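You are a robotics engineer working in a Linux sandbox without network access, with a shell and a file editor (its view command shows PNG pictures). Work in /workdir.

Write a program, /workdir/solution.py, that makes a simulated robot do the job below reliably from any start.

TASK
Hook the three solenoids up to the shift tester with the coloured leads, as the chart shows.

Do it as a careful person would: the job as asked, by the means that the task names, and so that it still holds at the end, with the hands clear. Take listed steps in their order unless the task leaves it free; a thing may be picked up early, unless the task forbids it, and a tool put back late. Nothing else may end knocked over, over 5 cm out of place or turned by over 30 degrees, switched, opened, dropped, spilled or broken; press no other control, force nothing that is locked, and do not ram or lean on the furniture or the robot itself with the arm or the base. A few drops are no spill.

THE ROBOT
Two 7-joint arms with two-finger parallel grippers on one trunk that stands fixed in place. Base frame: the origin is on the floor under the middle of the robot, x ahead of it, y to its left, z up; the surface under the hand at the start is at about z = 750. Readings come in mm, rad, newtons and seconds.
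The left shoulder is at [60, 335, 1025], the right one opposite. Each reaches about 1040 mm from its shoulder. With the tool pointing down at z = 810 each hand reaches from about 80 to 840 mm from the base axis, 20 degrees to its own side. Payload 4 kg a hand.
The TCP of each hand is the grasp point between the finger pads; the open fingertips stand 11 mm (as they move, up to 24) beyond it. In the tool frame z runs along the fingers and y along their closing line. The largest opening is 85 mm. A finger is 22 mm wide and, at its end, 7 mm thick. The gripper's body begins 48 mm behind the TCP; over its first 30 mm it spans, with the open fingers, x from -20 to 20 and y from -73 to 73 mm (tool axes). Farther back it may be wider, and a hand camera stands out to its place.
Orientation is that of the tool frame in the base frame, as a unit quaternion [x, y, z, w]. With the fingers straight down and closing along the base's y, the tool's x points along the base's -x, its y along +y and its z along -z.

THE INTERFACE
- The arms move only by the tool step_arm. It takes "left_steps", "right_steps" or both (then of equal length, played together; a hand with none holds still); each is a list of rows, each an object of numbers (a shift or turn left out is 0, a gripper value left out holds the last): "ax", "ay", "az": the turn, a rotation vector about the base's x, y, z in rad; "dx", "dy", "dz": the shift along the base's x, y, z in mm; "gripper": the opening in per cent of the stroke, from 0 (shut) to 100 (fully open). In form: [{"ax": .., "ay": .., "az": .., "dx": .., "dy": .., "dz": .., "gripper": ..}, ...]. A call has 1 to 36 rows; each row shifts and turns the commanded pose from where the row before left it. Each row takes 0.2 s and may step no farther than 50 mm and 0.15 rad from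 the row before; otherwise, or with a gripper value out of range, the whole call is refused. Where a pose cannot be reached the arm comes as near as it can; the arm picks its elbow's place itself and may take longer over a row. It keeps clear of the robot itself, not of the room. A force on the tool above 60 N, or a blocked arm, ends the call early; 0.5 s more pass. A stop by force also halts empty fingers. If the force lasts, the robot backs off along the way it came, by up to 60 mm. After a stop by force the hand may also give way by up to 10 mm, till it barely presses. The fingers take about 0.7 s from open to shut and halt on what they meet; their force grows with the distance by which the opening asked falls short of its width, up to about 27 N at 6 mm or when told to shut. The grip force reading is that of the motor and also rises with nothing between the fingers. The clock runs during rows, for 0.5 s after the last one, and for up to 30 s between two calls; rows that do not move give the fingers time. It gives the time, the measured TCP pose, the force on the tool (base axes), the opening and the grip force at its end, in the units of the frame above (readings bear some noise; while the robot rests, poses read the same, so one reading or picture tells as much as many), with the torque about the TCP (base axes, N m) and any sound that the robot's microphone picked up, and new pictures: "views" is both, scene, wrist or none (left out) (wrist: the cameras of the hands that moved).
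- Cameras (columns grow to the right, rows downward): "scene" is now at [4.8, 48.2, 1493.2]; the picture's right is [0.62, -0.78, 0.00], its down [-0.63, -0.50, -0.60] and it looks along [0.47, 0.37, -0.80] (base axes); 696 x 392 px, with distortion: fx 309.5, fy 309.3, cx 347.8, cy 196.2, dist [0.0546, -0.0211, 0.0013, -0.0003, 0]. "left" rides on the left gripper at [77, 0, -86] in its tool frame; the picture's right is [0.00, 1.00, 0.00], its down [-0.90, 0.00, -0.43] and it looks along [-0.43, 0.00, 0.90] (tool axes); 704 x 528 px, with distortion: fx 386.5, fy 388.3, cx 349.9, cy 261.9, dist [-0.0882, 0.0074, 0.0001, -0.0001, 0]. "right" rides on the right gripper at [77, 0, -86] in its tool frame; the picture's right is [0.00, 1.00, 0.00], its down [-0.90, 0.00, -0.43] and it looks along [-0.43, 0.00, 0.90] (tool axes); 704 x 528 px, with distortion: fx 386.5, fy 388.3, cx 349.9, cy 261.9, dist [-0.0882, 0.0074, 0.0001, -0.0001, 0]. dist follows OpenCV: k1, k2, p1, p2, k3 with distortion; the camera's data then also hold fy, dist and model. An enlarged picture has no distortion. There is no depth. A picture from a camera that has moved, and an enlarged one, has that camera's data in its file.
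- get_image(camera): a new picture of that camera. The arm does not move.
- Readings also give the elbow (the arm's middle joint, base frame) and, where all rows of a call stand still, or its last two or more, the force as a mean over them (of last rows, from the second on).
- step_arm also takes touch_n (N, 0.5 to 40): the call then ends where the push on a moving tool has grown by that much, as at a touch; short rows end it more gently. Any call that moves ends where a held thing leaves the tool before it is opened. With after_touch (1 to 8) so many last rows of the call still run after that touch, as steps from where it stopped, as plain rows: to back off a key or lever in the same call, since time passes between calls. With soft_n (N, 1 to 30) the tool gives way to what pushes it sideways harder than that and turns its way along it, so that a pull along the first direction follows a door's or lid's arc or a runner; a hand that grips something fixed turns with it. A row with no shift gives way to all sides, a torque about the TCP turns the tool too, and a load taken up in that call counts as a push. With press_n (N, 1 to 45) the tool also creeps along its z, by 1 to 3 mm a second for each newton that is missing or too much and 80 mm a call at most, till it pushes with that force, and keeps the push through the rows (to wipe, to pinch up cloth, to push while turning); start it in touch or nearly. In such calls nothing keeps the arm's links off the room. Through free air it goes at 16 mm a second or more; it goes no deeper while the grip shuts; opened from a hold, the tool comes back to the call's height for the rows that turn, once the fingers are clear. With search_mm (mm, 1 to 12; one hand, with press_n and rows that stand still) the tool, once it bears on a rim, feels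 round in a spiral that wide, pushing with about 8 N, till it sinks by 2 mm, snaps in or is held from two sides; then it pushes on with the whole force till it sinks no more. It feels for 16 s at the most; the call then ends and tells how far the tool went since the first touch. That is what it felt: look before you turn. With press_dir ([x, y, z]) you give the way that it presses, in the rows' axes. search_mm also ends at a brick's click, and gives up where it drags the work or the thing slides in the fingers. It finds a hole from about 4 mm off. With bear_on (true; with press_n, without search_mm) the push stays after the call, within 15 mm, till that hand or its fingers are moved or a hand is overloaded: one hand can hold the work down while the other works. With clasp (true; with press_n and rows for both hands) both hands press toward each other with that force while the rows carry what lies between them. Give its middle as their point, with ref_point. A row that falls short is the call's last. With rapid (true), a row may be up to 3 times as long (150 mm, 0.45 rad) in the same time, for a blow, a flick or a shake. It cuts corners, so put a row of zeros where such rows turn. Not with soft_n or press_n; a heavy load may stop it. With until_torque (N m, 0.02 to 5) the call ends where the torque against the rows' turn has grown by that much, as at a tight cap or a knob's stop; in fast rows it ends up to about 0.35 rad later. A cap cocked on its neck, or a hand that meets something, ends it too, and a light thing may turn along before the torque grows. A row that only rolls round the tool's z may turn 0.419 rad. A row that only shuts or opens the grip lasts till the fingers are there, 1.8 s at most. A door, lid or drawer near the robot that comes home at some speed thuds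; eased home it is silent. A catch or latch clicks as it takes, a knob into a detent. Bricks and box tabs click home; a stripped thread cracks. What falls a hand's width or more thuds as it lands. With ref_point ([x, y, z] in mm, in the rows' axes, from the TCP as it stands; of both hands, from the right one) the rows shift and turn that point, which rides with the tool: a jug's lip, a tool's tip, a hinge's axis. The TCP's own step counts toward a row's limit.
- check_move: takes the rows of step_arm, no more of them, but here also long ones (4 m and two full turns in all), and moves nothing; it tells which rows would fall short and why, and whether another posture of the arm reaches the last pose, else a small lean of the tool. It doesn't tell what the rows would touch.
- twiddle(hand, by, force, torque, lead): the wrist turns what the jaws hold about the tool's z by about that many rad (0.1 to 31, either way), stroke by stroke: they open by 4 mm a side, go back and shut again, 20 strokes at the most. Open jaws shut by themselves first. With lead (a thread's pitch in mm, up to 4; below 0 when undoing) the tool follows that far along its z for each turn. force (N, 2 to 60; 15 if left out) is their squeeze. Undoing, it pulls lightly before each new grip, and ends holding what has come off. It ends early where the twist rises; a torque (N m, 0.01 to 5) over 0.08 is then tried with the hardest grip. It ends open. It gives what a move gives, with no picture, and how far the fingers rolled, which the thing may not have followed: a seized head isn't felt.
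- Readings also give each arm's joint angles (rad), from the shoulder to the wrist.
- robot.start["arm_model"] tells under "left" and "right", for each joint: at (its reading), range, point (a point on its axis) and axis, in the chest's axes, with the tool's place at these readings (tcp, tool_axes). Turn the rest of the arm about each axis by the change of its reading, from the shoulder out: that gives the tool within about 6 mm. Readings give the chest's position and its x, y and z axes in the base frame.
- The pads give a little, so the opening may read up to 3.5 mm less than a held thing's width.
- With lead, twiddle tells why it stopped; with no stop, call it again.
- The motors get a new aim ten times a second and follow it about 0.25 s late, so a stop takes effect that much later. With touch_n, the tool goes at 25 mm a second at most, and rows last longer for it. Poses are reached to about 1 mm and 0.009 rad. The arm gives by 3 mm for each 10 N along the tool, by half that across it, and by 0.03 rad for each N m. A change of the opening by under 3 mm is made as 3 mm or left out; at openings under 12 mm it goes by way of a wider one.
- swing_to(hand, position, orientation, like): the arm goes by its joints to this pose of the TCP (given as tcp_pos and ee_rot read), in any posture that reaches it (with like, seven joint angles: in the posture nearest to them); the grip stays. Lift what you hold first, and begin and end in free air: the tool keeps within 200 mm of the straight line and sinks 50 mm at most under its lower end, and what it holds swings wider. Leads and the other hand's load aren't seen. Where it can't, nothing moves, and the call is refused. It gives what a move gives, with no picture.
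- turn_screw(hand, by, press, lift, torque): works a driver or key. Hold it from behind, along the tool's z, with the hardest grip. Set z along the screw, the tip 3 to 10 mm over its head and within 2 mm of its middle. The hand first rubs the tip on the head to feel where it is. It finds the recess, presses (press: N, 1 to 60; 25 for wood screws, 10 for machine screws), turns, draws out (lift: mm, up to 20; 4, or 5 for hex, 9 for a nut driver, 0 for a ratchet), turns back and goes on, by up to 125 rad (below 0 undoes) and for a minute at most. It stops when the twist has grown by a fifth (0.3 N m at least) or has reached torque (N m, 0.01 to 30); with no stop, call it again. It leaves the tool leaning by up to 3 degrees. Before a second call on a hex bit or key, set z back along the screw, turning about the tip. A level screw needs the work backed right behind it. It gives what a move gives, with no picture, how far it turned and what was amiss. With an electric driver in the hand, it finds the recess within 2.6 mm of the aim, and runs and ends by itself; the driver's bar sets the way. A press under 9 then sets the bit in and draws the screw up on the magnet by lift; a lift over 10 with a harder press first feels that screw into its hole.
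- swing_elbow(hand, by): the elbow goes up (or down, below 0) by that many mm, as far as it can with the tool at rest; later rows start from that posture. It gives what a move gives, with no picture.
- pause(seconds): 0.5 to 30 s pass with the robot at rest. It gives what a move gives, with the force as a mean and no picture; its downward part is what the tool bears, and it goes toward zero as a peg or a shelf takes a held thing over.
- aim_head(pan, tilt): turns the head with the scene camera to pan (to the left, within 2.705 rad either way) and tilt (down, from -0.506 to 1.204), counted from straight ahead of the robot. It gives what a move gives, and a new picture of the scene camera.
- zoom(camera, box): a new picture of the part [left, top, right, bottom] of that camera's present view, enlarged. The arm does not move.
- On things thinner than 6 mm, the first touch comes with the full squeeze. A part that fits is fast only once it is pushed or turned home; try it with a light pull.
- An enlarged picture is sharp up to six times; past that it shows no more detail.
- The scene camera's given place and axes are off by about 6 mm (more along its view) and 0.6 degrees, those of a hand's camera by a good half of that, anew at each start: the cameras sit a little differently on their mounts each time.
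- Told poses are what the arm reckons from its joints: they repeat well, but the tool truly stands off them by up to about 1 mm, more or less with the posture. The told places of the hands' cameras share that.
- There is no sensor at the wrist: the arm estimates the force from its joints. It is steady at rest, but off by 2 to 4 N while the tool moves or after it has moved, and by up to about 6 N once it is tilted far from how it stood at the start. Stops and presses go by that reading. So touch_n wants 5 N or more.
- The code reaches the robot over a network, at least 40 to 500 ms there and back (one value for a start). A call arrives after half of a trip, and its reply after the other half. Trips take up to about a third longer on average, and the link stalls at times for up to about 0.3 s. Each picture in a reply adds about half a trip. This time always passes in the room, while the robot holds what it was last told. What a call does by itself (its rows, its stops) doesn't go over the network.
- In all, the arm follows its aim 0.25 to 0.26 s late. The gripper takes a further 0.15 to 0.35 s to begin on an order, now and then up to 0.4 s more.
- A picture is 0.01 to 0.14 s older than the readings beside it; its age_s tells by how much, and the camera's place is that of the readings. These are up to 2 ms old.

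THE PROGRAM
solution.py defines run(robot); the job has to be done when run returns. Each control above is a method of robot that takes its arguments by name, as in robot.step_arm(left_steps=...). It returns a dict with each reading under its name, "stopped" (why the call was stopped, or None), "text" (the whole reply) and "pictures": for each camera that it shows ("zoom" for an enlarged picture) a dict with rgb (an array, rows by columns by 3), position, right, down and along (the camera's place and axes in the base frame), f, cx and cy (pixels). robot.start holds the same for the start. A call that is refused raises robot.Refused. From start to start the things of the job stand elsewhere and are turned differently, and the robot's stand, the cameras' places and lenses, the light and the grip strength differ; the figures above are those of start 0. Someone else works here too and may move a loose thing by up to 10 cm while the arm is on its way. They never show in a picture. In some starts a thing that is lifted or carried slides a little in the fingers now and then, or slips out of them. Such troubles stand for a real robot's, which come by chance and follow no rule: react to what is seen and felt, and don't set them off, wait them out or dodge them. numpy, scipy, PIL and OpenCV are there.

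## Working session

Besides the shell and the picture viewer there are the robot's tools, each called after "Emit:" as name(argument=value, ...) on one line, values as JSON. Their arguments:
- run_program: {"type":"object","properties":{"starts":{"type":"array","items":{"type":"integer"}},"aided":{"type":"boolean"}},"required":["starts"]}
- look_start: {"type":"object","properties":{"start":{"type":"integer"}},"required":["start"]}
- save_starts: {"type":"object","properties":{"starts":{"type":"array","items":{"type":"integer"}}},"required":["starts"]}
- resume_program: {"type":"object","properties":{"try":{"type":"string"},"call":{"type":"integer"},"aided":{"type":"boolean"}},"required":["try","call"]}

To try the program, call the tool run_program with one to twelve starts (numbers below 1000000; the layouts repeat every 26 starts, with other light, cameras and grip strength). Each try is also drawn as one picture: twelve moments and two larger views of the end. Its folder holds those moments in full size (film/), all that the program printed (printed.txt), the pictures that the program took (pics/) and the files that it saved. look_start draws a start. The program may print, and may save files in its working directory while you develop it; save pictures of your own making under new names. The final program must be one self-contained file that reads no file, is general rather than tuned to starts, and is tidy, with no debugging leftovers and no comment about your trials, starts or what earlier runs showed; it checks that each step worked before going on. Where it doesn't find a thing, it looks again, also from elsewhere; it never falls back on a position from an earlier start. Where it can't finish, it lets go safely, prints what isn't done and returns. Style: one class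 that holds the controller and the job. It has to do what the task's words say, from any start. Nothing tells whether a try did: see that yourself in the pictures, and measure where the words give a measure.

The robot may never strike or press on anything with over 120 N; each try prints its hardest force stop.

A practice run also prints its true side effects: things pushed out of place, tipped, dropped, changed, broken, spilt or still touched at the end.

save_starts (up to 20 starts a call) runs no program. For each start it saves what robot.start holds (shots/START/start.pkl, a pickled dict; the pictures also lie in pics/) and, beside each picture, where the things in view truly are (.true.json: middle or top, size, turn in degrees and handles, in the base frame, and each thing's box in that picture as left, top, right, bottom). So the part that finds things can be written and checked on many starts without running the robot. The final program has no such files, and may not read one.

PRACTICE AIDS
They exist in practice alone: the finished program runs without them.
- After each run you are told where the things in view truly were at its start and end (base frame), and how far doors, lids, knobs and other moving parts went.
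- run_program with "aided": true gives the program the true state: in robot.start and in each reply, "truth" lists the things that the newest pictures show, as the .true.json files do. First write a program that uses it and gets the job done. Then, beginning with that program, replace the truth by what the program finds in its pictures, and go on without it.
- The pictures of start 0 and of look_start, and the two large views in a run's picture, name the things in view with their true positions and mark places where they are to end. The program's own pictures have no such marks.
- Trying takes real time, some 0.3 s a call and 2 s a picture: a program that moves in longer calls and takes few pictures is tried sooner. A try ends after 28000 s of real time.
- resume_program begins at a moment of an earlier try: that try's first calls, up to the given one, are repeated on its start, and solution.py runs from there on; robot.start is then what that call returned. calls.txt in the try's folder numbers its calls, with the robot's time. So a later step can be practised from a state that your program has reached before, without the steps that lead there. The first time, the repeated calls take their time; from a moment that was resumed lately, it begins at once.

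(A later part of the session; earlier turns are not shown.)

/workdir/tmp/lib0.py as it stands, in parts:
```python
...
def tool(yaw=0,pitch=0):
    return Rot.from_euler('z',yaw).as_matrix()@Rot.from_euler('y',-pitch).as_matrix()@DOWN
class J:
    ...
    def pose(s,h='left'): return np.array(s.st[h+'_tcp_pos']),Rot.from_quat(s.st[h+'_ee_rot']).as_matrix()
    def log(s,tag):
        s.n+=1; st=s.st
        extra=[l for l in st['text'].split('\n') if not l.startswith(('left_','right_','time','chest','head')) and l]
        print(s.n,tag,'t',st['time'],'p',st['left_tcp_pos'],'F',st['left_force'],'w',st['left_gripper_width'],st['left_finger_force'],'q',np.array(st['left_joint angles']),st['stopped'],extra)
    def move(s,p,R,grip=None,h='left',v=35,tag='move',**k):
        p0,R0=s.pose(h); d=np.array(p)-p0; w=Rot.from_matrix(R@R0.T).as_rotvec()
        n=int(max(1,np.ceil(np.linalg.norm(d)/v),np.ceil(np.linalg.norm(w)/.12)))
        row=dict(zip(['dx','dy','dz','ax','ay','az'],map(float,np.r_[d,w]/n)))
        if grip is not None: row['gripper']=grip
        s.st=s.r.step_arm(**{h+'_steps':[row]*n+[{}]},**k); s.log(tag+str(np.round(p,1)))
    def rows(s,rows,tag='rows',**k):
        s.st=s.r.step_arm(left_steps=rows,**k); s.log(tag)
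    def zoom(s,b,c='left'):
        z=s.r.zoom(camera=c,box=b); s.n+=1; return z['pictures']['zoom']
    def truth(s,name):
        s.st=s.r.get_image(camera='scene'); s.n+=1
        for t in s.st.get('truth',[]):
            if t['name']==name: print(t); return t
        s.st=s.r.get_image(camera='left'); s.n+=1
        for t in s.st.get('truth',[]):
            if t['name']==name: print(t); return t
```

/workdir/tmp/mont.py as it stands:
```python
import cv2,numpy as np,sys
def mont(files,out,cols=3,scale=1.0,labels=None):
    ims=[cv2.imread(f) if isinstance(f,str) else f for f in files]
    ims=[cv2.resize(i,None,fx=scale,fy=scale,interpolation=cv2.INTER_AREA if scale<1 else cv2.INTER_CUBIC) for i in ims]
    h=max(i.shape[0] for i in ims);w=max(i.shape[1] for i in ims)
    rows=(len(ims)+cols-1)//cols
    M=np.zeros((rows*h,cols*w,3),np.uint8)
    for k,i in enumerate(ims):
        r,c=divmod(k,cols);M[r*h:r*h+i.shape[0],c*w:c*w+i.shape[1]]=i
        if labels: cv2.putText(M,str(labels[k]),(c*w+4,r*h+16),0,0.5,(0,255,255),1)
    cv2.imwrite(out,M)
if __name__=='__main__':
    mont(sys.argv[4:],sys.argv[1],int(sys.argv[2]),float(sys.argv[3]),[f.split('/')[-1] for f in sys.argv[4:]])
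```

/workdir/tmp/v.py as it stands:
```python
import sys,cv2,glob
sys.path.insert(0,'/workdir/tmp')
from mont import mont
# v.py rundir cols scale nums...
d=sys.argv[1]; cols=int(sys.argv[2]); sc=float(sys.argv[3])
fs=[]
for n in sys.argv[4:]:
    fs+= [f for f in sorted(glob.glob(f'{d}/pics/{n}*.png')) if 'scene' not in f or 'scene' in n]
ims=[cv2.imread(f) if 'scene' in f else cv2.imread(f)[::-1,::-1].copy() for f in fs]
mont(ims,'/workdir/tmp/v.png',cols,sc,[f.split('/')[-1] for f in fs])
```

Emit:
run_program(starts=[0], aided=true)

```text
start 0: the program ran to its end; ended at 59 s after 27 calls; force stops 0; side effects: none; picture: runs/005_start0/film.png
truly, at the start (base frame, mm): red test lead middle [593.0, 517.0, 753.0]; red round-pin plug middle [538.0, 720.0, 757.0], turned 12.0 degrees; red flat connector middle [649.0, 316.0, 757.0], turned -168.0 degrees; yellow test lead middle [598.0, 385.0, 754.0]; yellow round-pin plug middle [629.0, 593.0, 757.0], turned -10.0 degrees; yellow flat connector middle [574.0, 176.0, 757.0], turned 173.0 degrees; blue test lead middle [552.0, 383.0, 753.0]; blue round-pin plug middle [593.0, 586.0, 758.0], turned -18.0 degrees; blue flat connector middle [534.0, 175.0, 757.0], turned 176.0 degrees; scored rotor middle [570.0, -30.0, 787.0], turned -90.0 degrees; flange nut middle [550.0, -160.0, 801.0], turned -90.0 degrees; pump cover middle [550.0, -210.0, 799.0], turned -90.0 degrees; new rotor middle [550.0, -210.0, 796.0], turned -90.0 degrees
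truly, at the end (base frame, mm): red test lead middle [593.0, 517.0, 753.0]; red round-pin plug middle [538.0, 720.0, 757.0], turned 12.0 degrees; red flat connector middle [649.0, 316.0, 757.0], turned -168.0 degrees; yellow test lead middle [598.0, 385.0, 754.0]; yellow round-pin plug middle [629.0, 593.0, 757.0], turned -11.0 degrees; yellow flat connector middle [574.0, 176.0, 757.0], turned 173.0 degrees; blue test lead middle [538.0, 378.0, 765.0]; blue round-pin plug middle [645.0, 500.0, 799.0], turned -90.0 degrees; blue flat connector middle [534.0, 177.0, 757.0], turned -176.0 degrees; pump cover middle [550.0, -210.0, 799.0], turned -90.0 degrees; new rotor middle [550.0, -210.0, 796.0], turned -90.0 degrees; flange nut middle [550.0, -160.0, 801.0], turned -90.0 degrees; scrap tray middle [570.0, -410.0, 766.0], turned -90.0 degrees
bout the tool's z of: [4.712, -2.094]"]
14 move[590.8 579.2 777.5] t 40.9 p [590.5, 579.6, 777.0] F [1.5, -1.3, 1.2] w 30.1 0.0 q [-0.53  0.89 -0.34  1.51 -2.42 -0.74 -1.46] None ["left joints allow a turn about the tool's z of: [4.712, -2.094]"]
15 rows t 42.1 p [590.5, 579.8, 777.0] F [0.9, -0.6, 1.6] w 15.0 27.0 q [-0.53  0.89 -0.34  1.51 -2.42 -0.74 -1.46] None ["left joints allow a turn about the tool's z of: [4.712, -2.094]"]
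17 move[590.8 579.2 837.5] t 44.2 p [591.0, 579.4, 838.0] F [1.1, -1.2, 0.9] w 15.0 27.2 q [-0.55  0.8  -0.39  1.47 -2.48 -0.87 -1.39] None ["left joints allow a turn about the tool's z of: [4.712, -2.094]"]
off [-24.95   0.    27.33]
18 move[572.4 499.8 839.5] t 47.3 p [572.1, 500.5, 839.0] F [0.6, -1.0, 0.6] w 15.0 26.9 q [-0.89  0.81 -0.84  1.73 -2.31 -0.69 -0.33] None ["left joints allow a turn about the tool's z of: [3.665, -3.316]"]
19 move[626.4 499.8 819.5] t 48.9 p [626.3, 499.1, 818.5] F [0.7, -0.1, 1.0] w 15.0 26.5 q [-0.79  0.92 -0.81  1.56 -2.29 -0.75 -0.31] None ["left joints allow a turn about the tool's z of: [3.491, -3.316]"]
21 rows t 52.9 p [639.1, 500.6, 819.0] F [-0.7, -0.3, 0.6] w 15.0 27.4 q [-0.74  0.96 -0.82  1.44 -2.33 -0.88 -0.25] stopped in row 3 (left hand): it sank and bears again, or is held from two sides; the commanded pose is now the measured one ["left joints allow a turn about the tool's z of: [3.491, -3.316]", 'the left tool went since the first touch: [7.9, 0.3, 1.0]', 'heard: snap', 'stopped in row 3 (left hand): it sank and bears again, or is held from two sides; the commanded pose is now the measured one']
23 rows t 54.4 p [639.2, 500.7, 819.2] F [0.2, -0.7, 1.2] w 25.9 0.0 q [-0.74  0.96 -0.82  1.44 -2.33 -0.88 -0.25] None ["left joints allow a turn about the tool's z of: [3.491, -3.316]"]
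24 move[619.2 500.7 919.2] t 55.9 p [619.1, 500.3, 918.7] F [0.3, -0.4, 0.0] w 25.9 0.0 q [-0.85  0.79 -0.94  1.47 -2.43 -0.96 -0.2 ] None ["left joints allow a turn about the tool's z of: [3.491, -3.316]"]
25 move[ 450  400 1050] t 58.3 p [449.7, 400.6, 1050.7] F [1.6, -0.2, 0.3] w 85.0 0.0 q [-0.96  0.41 -1.13  1.57 -2.76 -1.4  -0.21] None ["left joints allow a turn about the tool's z of: [4.014, -3.142]"]
{'name': 'blue round-pin plug', 'centre': [645.0, 500.0, 799.0], 'size': [15.0, 15.0, 48.0], 'yaw': -90.0, 'tilt': 87, 'foot_top_z': [790.0, 808.0]}
{'name': 'blue flat connector', 'centre': [534.0, 177.0, 757.0], 'size': [20.0, 15.0, 47.0], 'yaw': -176.0, 'tilt': 90, 'foot_top_z': [750.0, 765.0]}
```

```bash
cd /workdir; cut -c1-330 runs/005_start0/printed.txt | head -14; ls runs/005_start0/pics | grep png | tr '\n' ' '; python3 tmp/v.py runs/005_start0 4 0.7 004 010 012 013 014 015 016 018 020 021 022 023 024 025 026
```

```text
1 move[ 350 -300 1080] t 3.0 p [412.7, 467.9, 1140.3] F [0.2, -0.7, 0.7] w 85.0 0.1 q [ 0.08  0.16  0.56  1.41 -0.09  1.6  -2.67] None ["right joints allow a turn about the tool's z of: [6.109, 0.0]"]
2 swing t 15.0 p [449.8, 400.2, 1049.6] F [1.5, -0.6, 0.3] w 85.0 0.0 q [-1.39  0.3  -1.46  1.81 -2.78 -1.06 -0.17] None []
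3 move[450 400 800] t 17.4 p [449.4, 400.2, 800.4] F [0.5, -0.6, 1.8] w 15.0 0.1 q [-0.65  0.59 -0.56  2.25 -2.01 -0.26 -0.87] None ["left joints allow a turn about the tool's z of: [4.189, -3.142]"]
4 move[450 400 760] t 20.2 p [449.4, 399.6, 776.5] F [-0.5, -0.9, 3.8] w 15.0 0.5 q [-0.42  0.6  -0.27  2.28 -1.79 -0.1  -1.11] stopped in row 11 (left hand): the force on the tool changed by as much as was asked; the commanded pose now lies on the row's line, as far along as the tool got ["left joints allow a turn about the too
5 move[450 400 800] t 21.9 p [450.1, 400.4, 800.1] F [1.3, -0.1, 0.1] w 15.0 0.0 q [-0.71  0.74 -0.78  1.99 -2.36 -0.75 -0.56] None ["left joints allow a turn about the tool's z of: [4.014, -3.142]"]
6 move[450 400 760] t 24.6 p [450.0, 400.2, 774.4] F [1.4, 0.3, 2.9] w 15.0 0.1 q [-0.68  0.79 -0.74  2.   -2.28 -0.69 -0.63] stopped in row 11 (left hand): the force on the tool changed by as much as was asked; the commanded pose now lies on the row's line, as far along as the tool got ["left joints allow a turn about the tool'
7 move[450 400 800] t 26.1 p [450.5, 400.3, 799.9] F [1.6, -0.8, 0.9] w 35.3 0.1 q [-0.72  0.75 -0.8   1.99 -2.34 -0.75 -0.56] None ["left joints allow a turn about the tool's z of: [4.014, -3.142]"]
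8 move[450 400 760] t 29.1 p [449.9, 399.7, 773.3] F [1.3, -0.1, 1.5] w 35.7 1.0 q [-0.67  0.79 -0.74  2.   -2.28 -0.69 -0.63] stopped in row 12 (left hand): the force on the tool changed by as much as was asked; the commanded pose now lies on the row's line, as far along as the tool got ["left joints allow a turn about the tool
9 move[450 400 800] t 30.1 p [451.0, 400.7, 800.4] F [1.7, 0.2, 0.6] w 0.0 19.5 q [-0.71  0.75 -0.8   1.98 -2.35 -0.75 -0.57] None ["left joints allow a turn about the tool's z of: [4.014, -3.142]"]
10 move[450 400 760] t 32.9 p [449.9, 400.3, 774.0] F [1.6, -0.9, 1.4] w 0.0 19.5 q [-0.68  0.79 -0.74  2.01 -2.29 -0.68 -0.61] stopped in row 11 (left hand): the force on the tool changed by as much as was asked; the commanded pose now lies on the row's line, as far along as the tool got ["left joints allow a turn about the too
11 move[450 400 880] t 34.6 p [449.7, 399.8, 880.1] F [1.2, 0.1, 1.7] w 30.1 0.2 q [-0.81  0.61 -0.94  1.91 -2.52 -0.94 -0.43] None ["left joints allow a turn about the tool's z of: [4.014, -3.142]"]
12 move[590.8 579.2 877.5] t 37.6 p [591.0, 579.2, 877.6] F [0.0, -1.5, 1.5] w 30.1 0.1 q [-0.57  0.75 -0.42  1.43 -2.52 -0.96 -1.34] None ["left joints allow a turn about the tool's z of: [4.712, -2.094]"]
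13 move[590.8 579.2 807.5] t 39.1 p [590.3, 578.8, 807.8] F [1.5, -0.8, 2.3] w 30.1 0.1 q [-0.54  0.84 -0.36  1.5  -2.45 -0.8  -1.43] None ["left joints allow a turn about the tool's z of: [4.712, -2.094]"]
14 move[590.8 579.2 777.5] t 40.9 p [590.5, 579.6, 777.0] F [1.5, -1.3, 1.2] w 30.1 0.0 q [-0.53  0.89 -0.34  1.51 -2.42 -0.74 -1.46] None ["left joints allow a turn about the tool's z of: [4.712, -2.094]"]
000_left.png 000_right.png 000_scene.png 005_left.png 013_left.png 016_left.png 016_scene.png 017_left.png 017_scene.png 018_left.png 019_left.png 020_zoom.png 021_left.png 021_scene.png 022_left.png 022_scene.png 023_left.png 023_scene.png 024_zoom.png 025_left.png 025_scene.png 026_zoom.png 027_left.png 027_scene.png 028_left.png 028_scene.png 029_left.png 029_scene.png 030_scene.png 031_scene.png 
```

View /workdir/tmp/v.png

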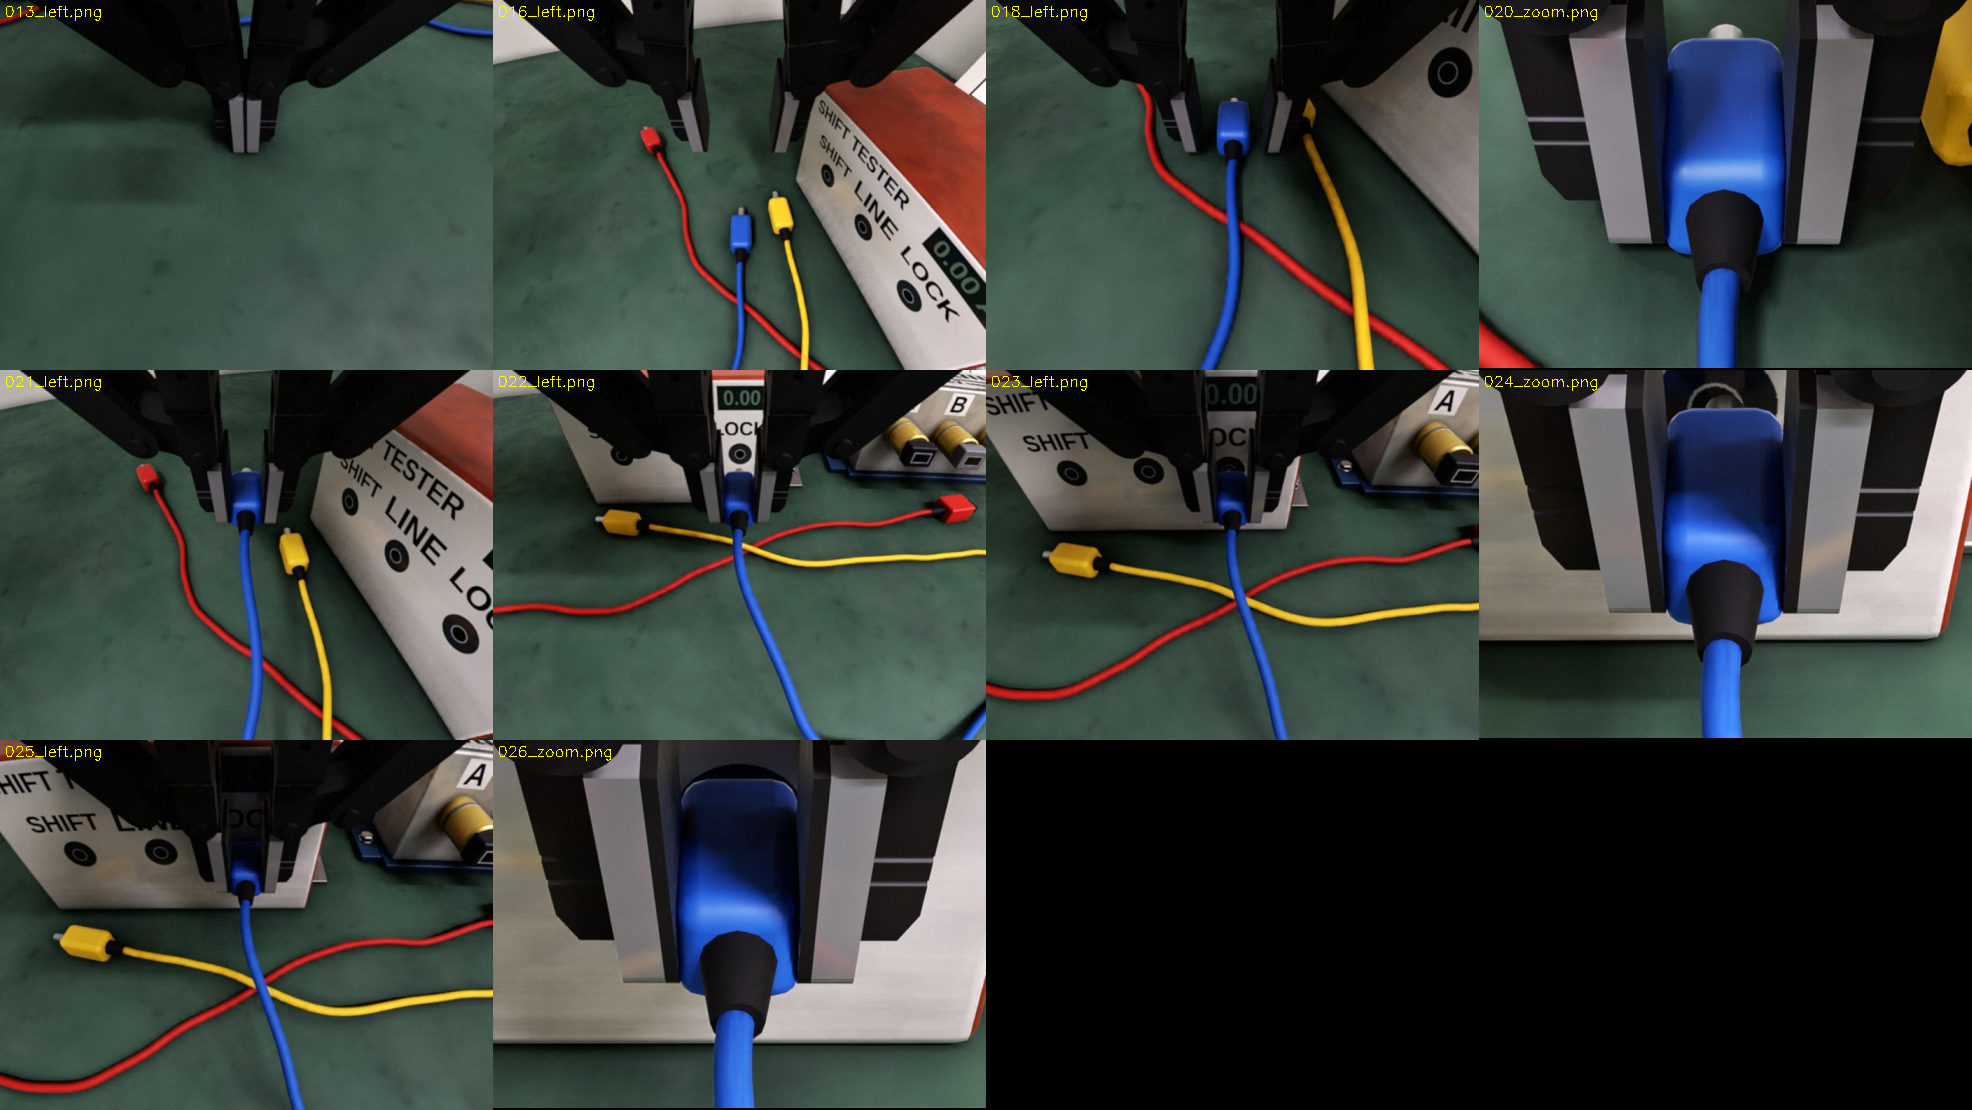

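```bash
cd /workdir; python3 tmp/v.py runs/005_start0 2 1.2 027 028 029 029_scene; cat runs/005_start0/calls.txt | tail -5; cat runs/005_start0/pics/030_scene.json
```

```text
23 54.4 s step_arm
24 55.9 s step_arm
25 58.3 s step_arm
26 58.5 s get_image
27 58.7 s get_image
{"position": [4.8, 48.2, 1493.2], "right": [0.6206, -0.7841, 0.0], "down": [-0.6265, -0.4959, -0.6013], "along": [0.4715, 0.3732, -0.799], "f": 309.5, "cx": 347.8, "cy": 196.2, "fy": 309.3, "dist": [0.0546, -0.0211, 0.0013, -0.0003, 0], "model": "radial", "age_s": 0.134}
```

View /workdir/tmp/v.png

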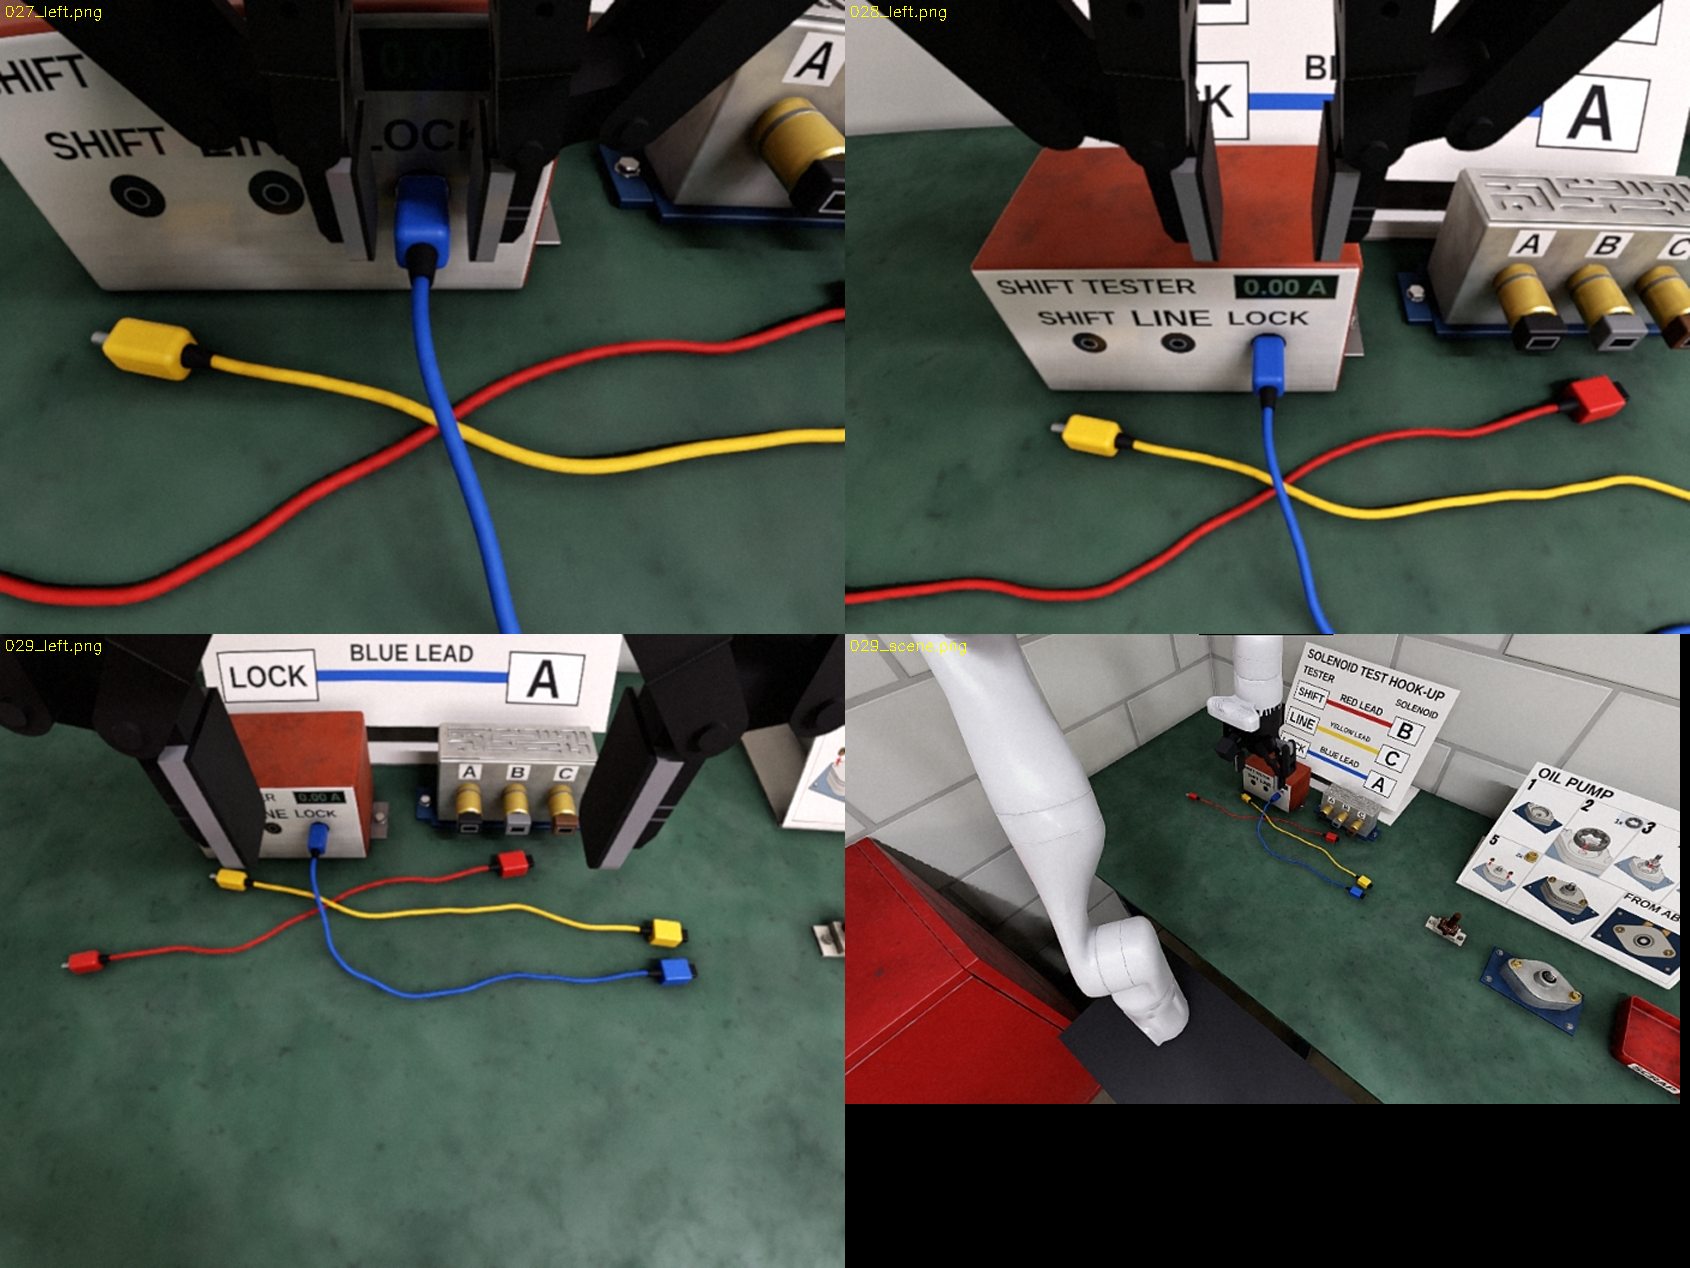

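```bash
cd /workdir; sed -i "s/'time','chest','head'/'time','chest','head','left joints','right joints'/" tmp/lib0.py; cat tmp/lib0.py > solution.py; cat >> solution.py <<'E'
def run(robot):
    j=J(robot); P=0.26
    yaw=np.radians(-86); R=tool(yaw,P); c=np.array([534,177,757.5]); a=np.array([np.cos(yaw),np.sin(yaw),0])
    g=c-a*2-R[:,2]*20; g[2]=777.5
    j.move(g+[0,0,100],R,views='wrist',grip=34/.85)
    j.move(g,R,v=10,views='wrist')
    j.rows([{'gripper':0}],views='wrist')
    j.zoom([264,264,440,396])
    j.move(g+[0,0,60],R,v=20)
    R2=tool(0,P); off=R.T@(c+a*23.5-g); print('off',off)
    S=np.array([658.3,360.9,799.5])
    j.move(S-R2@off-[90,40,-20],tool(-.4,P),v=20,views='both')
    j.move(S-R2@off-[6,0,0],R2,v=20)
    j.move(S-R2@off-[6,0,0],R2,v=20,views='wrist')
    j.zoom([264,284,440,416])
    for k in range(14):
        j.rows([{'dx':1.5},{},{}])
        if j.st['left_force'][0]<-22: break
    j.zoom([264,284,440,416])
    for k in range(10):
        j.rows([{'dx':-1.5},{},{}])
    j.zoom([264,284,440,416])
    j.truth('blue flat connector')
    j.rows([{}]*3,press_n=20,press_dir=[1,0,0],search_mm=5,views='both')
    j.zoom([264,284,440,416])
    j.rows([{'gripper':30/.85}],views='both')
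    p,_=j.pose()
    j.move(p+[-20,0,100],R2,views='both')
    j.move([450,400,1050],tool(0,0),grip=100,views='both')
    j.truth('blue round-pin plug'); j.truth('blue flat connector')
E
```

```text
(no output)
```

Emit:
resume_program(try="runs/005_start0", call=27, aided=true)

```text
start 0: the program ran to its end; ended at 128 s after 43 calls; force stops 0; side effects: none; picture: runs/006_start0/film.png
truly, at the start (base frame, mm): red test lead middle [593.0, 517.0, 753.0]; red round-pin plug middle [538.0, 720.0, 757.0], turned 12.0 degrees; red flat connector middle [649.0, 316.0, 757.0], turned -168.0 degrees; yellow test lead middle [598.0, 385.0, 754.0]; yellow round-pin plug middle [629.0, 593.0, 757.0], turned -10.0 degrees; yellow flat connector middle [574.0, 176.0, 757.0], turned 173.0 degrees; blue test lead middle [552.0, 383.0, 753.0]; blue round-pin plug middle [593.0, 586.0, 758.0], turned -18.0 degrees; blue flat connector middle [534.0, 175.0, 757.0], turned 176.0 degrees; scored rotor middle [570.0, -30.0, 787.0], turned -90.0 degrees; flange nut middle [550.0, -160.0, 801.0], turned -90.0 degrees; pump cover middle [550.0, -210.0, 799.0], turned -90.0 degrees; new rotor middle [550.0, -210.0, 796.0], turned -90.0 degrees
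truly, at the end (base frame, mm): red test lead middle [593.0, 517.0, 753.0]; red round-pin plug middle [538.0, 720.0, 757.0], turned 12.0 degrees; red flat connector middle [649.0, 316.0, 757.0], turned -168.0 degrees; yellow test lead middle [598.0, 385.0, 754.0]; yellow round-pin plug middle [629.0, 593.0, 757.0], turned -11.0 degrees; yellow flat connector middle [574.0, 176.0, 757.0], turned 173.0 degrees; blue test lead middle [537.0, 442.0, 775.0]; blue round-pin plug middle [645.0, 500.0, 799.0], turned -90.0 degrees; blue flat connector middle [641.0, 360.0, 798.0], turned -89.0 degrees; pump cover middle [550.0, -210.0, 799.0], turned -90.0 degrees; new rotor middle [550.0, -210.0, 796.0], turned -90.0 degrees; flange nut middle [550.0, -160.0, 801.0], turned -90.0 degrees; scrap tray middle [570.0, -410.0, 766.0], turned -90.0 degrees
.3, 3.1] w 19.9 26.7 q [-0.47  0.85 -0.7   1.61 -2.33 -0.72 -0.58] None []
23 rows t 91.4 p [634.7, 360.4, 819.7] F [-14.4, -0.4, 3.4] w 19.9 26.9 q [-0.47  0.85 -0.7   1.61 -2.33 -0.72 -0.58] None []
25 rows t 92.7 p [634.7, 360.4, 819.6] F [-12.1, -0.4, 2.5] w 19.9 26.0 q [-0.47  0.85 -0.7   1.61 -2.33 -0.71 -0.58] None []
26 rows t 93.9 p [634.6, 360.4, 819.6] F [-9.4, -0.5, 1.4] w 19.9 27.1 q [-0.47  0.85 -0.7   1.62 -2.32 -0.71 -0.58] None []
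27 rows t 95.1 p [634.6, 360.4, 819.5] F [-6.3, -0.8, 0.4] w 19.9 26.3 q [-0.47  0.84 -0.69  1.62 -2.32 -0.7  -0.59] None []
28 rows t 96.3 p [634.6, 360.4, 819.4] F [-4.7, -0.3, 0.0] w 19.9 26.2 q [-0.47  0.84 -0.69  1.62 -2.32 -0.7  -0.59] None []
29 rows t 97.5 p [634.5, 360.4, 819.4] F [-2.0, -0.5, -1.1] w 19.9 26.6 q [-0.47  0.84 -0.69  1.63 -2.32 -0.69 -0.59] None []
30 rows t 98.7 p [634.4, 360.4, 819.3] F [0.9, -0.8, -2.5] w 19.9 26.9 q [-0.47  0.84 -0.69  1.63 -2.31 -0.69 -0.59] None []
31 rows t 99.9 p [633.3, 360.4, 819.3] F [3.2, -1.3, -2.6] w 19.9 26.9 q [-0.47  0.84 -0.69  1.64 -2.31 -0.68 -0.6 ] None []
32 rows t 101.1 p [630.2, 360.3, 819.4] F [-1.2, -0.6, -1.0] w 19.9 26.9 q [-0.47  0.83 -0.69  1.65 -2.31 -0.68 -0.6 ] None []
33 rows t 102.3 p [629.5, 360.2, 819.7] F [-0.7, -1.4, -1.9] w 19.9 27.1 q [-0.47  0.83 -0.69  1.65 -2.31 -0.68 -0.6 ] None []
34 rows t 103.6 p [628.0, 360.5, 820.6] F [0.7, -1.1, 0.3] w 19.9 27.2 q [-0.48  0.83 -0.69  1.66 -2.31 -0.67 -0.61] None []
{'name': 'blue flat connector', 'centre': [635.0, 360.0, 800.0], 'size': [20.0, 15.0, 47.0], 'yaw': -90.0, 'tilt': 88, 'foot_top_z': [792.0, 808.0]}
37 rows t 121.3 p [633.8, 359.8, 819.3] F [-11.6, 1.3, 11.9] w 19.9 26.9 q [-0.45  0.83 -0.67  1.64 -2.3  -0.68 -0.62] None ['the left tool went since the first touch: [2.3, -0.9, -0.4]']
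39 rows t 123.2 p [633.8, 359.9, 819.4] F [0.4, -0.2, 0.7] w 30.1 0.1 q [-0.45  0.83 -0.67  1.64 -2.3  -0.68 -0.62] None []
40 move[613.8 359.9 919.4] t 124.7 p [617.5, 358.5, 914.1] F [1.4, -0.9, 0.4] w 30.1 0.0 q [-0.56  0.69 -0.83  1.59 -2.45 -0.87 -0.48] None []
41 move[ 450  400 1050] t 127.1 p [450.3, 399.6, 1050.1] F [0.9, -0.2, 1.1] w 85.0 0.0 q [-0.91  0.39 -1.05  1.57 -2.8  -1.39 -0.17] None []
{'name': 'blue round-pin plug', 'centre': [645.0, 500.0, 799.0], 'size': [15.0, 15.0, 48.0], 'yaw': -90.0, 'tilt': 88, 'foot_top_z': [790.0, 807.0]}
{'name': 'blue flat connector', 'centre': [641.0, 360.0, 798.0], 'size': [20.0, 15.0, 47.0], 'yaw': -89.0, 'tilt': 91, 'foot_top_z': [790.0, 806.0]}
```

```bash
cd /workdir; cut -c1-250 runs/006_start0/printed.txt | head -28;  ls runs/006_start0/pics | grep png | tr '\n' ' '; python3 tmp/v.py runs/006_start0 4 0.7 $(ls runs/006_start0/pics | grep -E 'left.png|zoom.png' | cut -c1-3 | tail -14)
```

```text
1 move[533.5 184.1 877.5] t 62.2 p [533.1, 184.3, 877.6] F [0.3, -0.5, 1.1] w 33.9 0.0 q [-0.52  0.98 -1.27  1.66 -2.31 -1.05  0.61] None []
2 move[533.5 184.1 777.5] t 65.2 p [533.0, 184.8, 777.5] F [0.8, 0.1, 1.2] w 33.9 0.0 q [-0.48  1.12 -1.13  1.73 -2.15 -0.88  0.54] None []
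3 rows t 66.9 p [533.1, 184.8, 777.8] F [0.2, -0.5, 1.9] w 19.9 26.2 q [-0.48  1.12 -1.13  1.73 -2.15 -0.87  0.53] None []
5 move[533.5 184.1 837.5] t 68.6 p [533.6, 184.3, 837.4] F [1.4, 0.8, 1.2] w 19.9 26.8 q [-0.5   1.04 -1.22  1.7  -2.25 -0.98  0.58] None []
off [-24.47   0.    27.21]
6 move[537.7 320.9 839.5] t 71.4 p [537.3, 321.3, 839.3] F [0.3, -2.1, 0.9] w 20.3 26.7 q [-0.64  0.72 -0.88  1.94 -2.27 -0.6  -0.34] None []
7 move[621.7 360.9 819.5] t 73.3 p [622.1, 361.1, 818.4] F [0.8, -1.6, 0.4] w 20.3 26.9 q [-0.48  0.82 -0.68  1.68 -2.3  -0.66 -0.62] None []
8 move[621.7 360.9 819.5] t 74.3 p [621.9, 361.0, 819.9] F [1.2, -0.8, -0.3] w 19.9 26.7 q [-0.48  0.82 -0.69  1.68 -2.31 -0.66 -0.61] None []
10 rows t 75.8 p [623.0, 360.6, 819.9] F [0.3, -0.9, 0.4] w 19.9 27.0 q [-0.48  0.82 -0.69  1.68 -2.31 -0.66 -0.61] None []
11 rows t 77.0 p [624.6, 360.3, 820.0] F [-0.2, -0.6, 1.1] w 19.9 27.0 q [-0.48  0.82 -0.69  1.67 -2.31 -0.67 -0.61] None []
12 rows t 78.2 p [625.9, 360.1, 820.0] F [0.0, -0.4, 1.4] w 19.9 26.7 q [-0.48  0.82 -0.69  1.67 -2.31 -0.67 -0.61] None []
13 rows t 79.4 p [628.1, 360.3, 820.2] F [0.2, -0.7, 0.9] w 19.9 26.6 q [-0.48  0.83 -0.69  1.66 -2.31 -0.67 -0.61] None []
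14 rows t 80.6 p [629.1, 360.1, 819.4] F [-0.7, -1.0, -0.4] w 19.9 27.0 q [-0.47  0.83 -0.69  1.65 -2.31 -0.68 -0.6 ] None []
15 rows t 81.8 p [630.1, 360.5, 819.4] F [-2.0, -0.9, -1.2] w 19.9 26.8 q [-0.47  0.83 -0.69  1.65 -2.31 -0.68 -0.6 ] None []
16 rows t 83.0 p [630.4, 360.5, 819.4] F [-2.7, -1.1, -1.0] w 19.9 26.7 q [-0.47  0.84 -0.69  1.64 -2.31 -0.69 -0.6 ] None []
17 rows t 84.2 p [631.4, 360.3, 819.5] F [-4.5, -0.5, -1.1] w 19.9 26.6 q [-0.47  0.84 -0.69  1.64 -2.32 -0.69 -0.59] None []
18 rows t 85.4 p [631.6, 360.4, 819.5] F [-6.1, -1.0, -0.3] w 19.9 26.6 q [-0.47  0.84 -0.69  1.63 -2.32 -0.69 -0.59] None []
19 rows t 86.6 p [632.7, 360.5, 819.6] F [-7.0, -0.7, 0.6] w 19.9 26.7 q [-0.47  0.84 -0.69  1.63 -2.32 -0.7  -0.59] None []
20 rows t 87.8 p [633.1, 360.5, 819.7] F [-8.7, -0.6, 1.5] w 19.9 27.0 q [-0.47  0.84 -0.7   1.62 -2.32 -0.7  -0.59] None []
21 rows t 89.0 p [633.8, 360.5, 819.5] F [-10.8, -0.6, 1.9] w 19.9 27.0 q [-0.47  0.85 -0.7   1.62 -2.32 -0.71 -0.58] None []
22 rows t 90.2 p [634.5, 360.4, 819.7] F [-13.6, -0.3, 3.1] w 19.9 26.7 q [-0.47  0.85 -0.7   1.61 -2.33 -0.72 -0.58] None []
23 rows t 91.4 p [634.7, 360.4, 819.7] F [-14.4, -0.4, 3.4] w 19.9 26.9 q [-0.47  0.85 -0.7   1.61 -2.33 -0.72 -0.58] None []
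25 rows t 92.7 p [634.7, 360.4, 819.6] F [-12.1, -0.4, 2.5] w 19.9 26.0 q [-0.47  0.85 -0.7   1.61 -2.33 -0.71 -0.58] None []
26 rows t 93.9 p [634.6, 360.4, 819.6] F [-9.4, -0.5, 1.4] w 19.9 27.1 q [-0.47  0.85 -0.7   1.62 -2.32 -0.71 -0.58] None []
27 rows t 95.1 p [634.6, 360.4, 819.5] F [-6.3, -0.8, 0.4] w 19.9 26.3 q [-0.47  0.84 -0.69  1.62 -2.32 -0.7  -0.59] None []
28 rows t 96.3 p [634.6, 360.4, 819.4] F [-4.7, -0.3, 0.0] w 19.9 26.2 q [-0.47  0.84 -0.69  1.62 -2.32 -0.7  -0.59] None []
29 rows t 97.5 p [634.5, 360.4, 819.4] F [-2.0, -0.5, -1.1] w 19.9 26.6 q [-0.47  0.84 -0.69  1.63 -2.32 -0.69 -0.59] None []
30 rows t 98.7 p [634.4, 360.4, 819.3] F [0.9, -0.8, -2.5] w 19.9 26.9 q [-0.47  0.84 -0.69  1.63 -2.31 -0.69 -0.59] None []
036_scene.png 037_left.png 038_left.png 040_left.png 041_zoom.png 043_left.png 043_scene.png 045_left.png 046_zoom.png 064_zoom.png 077_zoom.png 078_scene.png 079_left.png 079_scene.png 080_zoom.png 081_left.png 081_scene.png 082_left.png 082_scene.png 083_left.png 083_scene.png 084_scene.png 085_scene.png 
```

View /workdir/tmp/v.png

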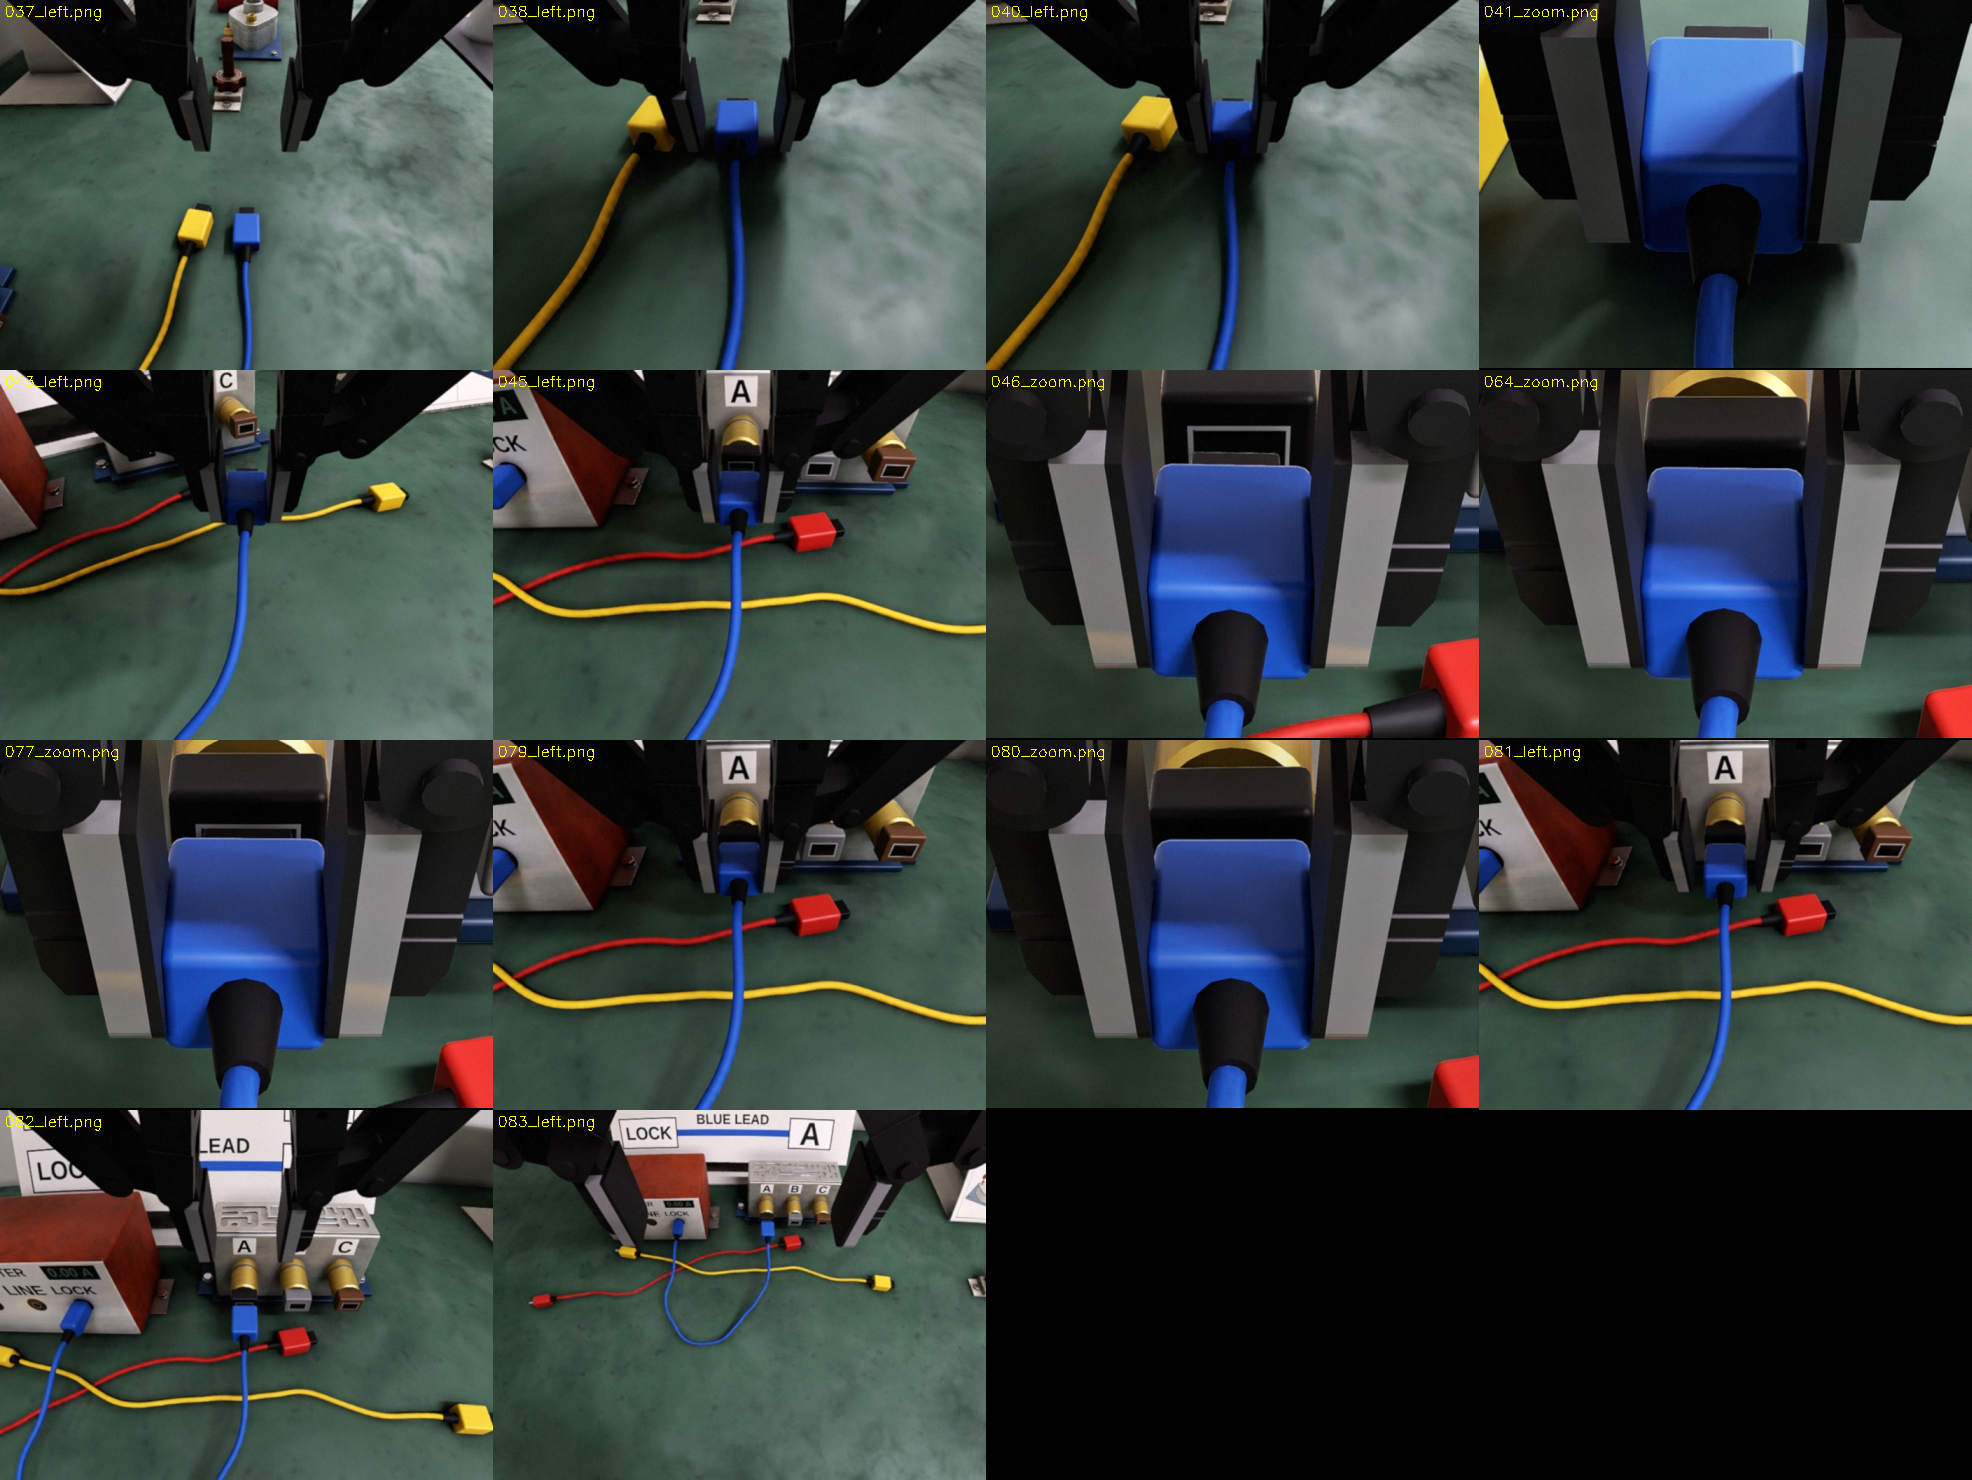

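```bash
cd /workdir; sed -n 26,38p runs/006_start0/calls.txt; cat tmp/lib0.py > solution.py; cat >> solution.py <<'E'
def run(robot):
    j=J(robot); P=0.26; R2=tool(0,P)
    j.rows([{'dx':3}]*5+[{},{}])
    for k in range(14):
        j.rows([{'dx':2},{},{}])
        if j.st['left_force'][0]<-28: break
    j.zoom([264,284,440,416])
    for k in range(22):
        j.rows([{'dx':-2},{},{}])
        if k>3 and j.st['left_tcp_pos'][0]<630: break
    j.zoom([264,284,440,416])
    j.truth('blue flat connector')
    j.rows([{}]*10,press_n=25,press_dir=[1,0,0],views='both')
    j.zoom([264,284,440,416])
    j.rows([{}]*3)
    j.rows([{'gripper':30/.85}],views='both')
    j.rows([{'dx':-5,'dz':25}]*4,views='both')
    j.truth('blue round-pin plug'); j.truth('blue flat connector')
E
```

```text
26 58.5 s get_image
27 58.7 s get_image
28 62.2 s step_arm
29 65.2 s step_arm
30 66.9 s step_arm
31 67.1 s zoom
32 68.6 s step_arm
33 71.4 s step_arm
34 73.3 s step_arm
35 74.3 s step_arm
36 74.5 s zoom
37 75.8 s step_arm
38 77.0 s step_arm
```

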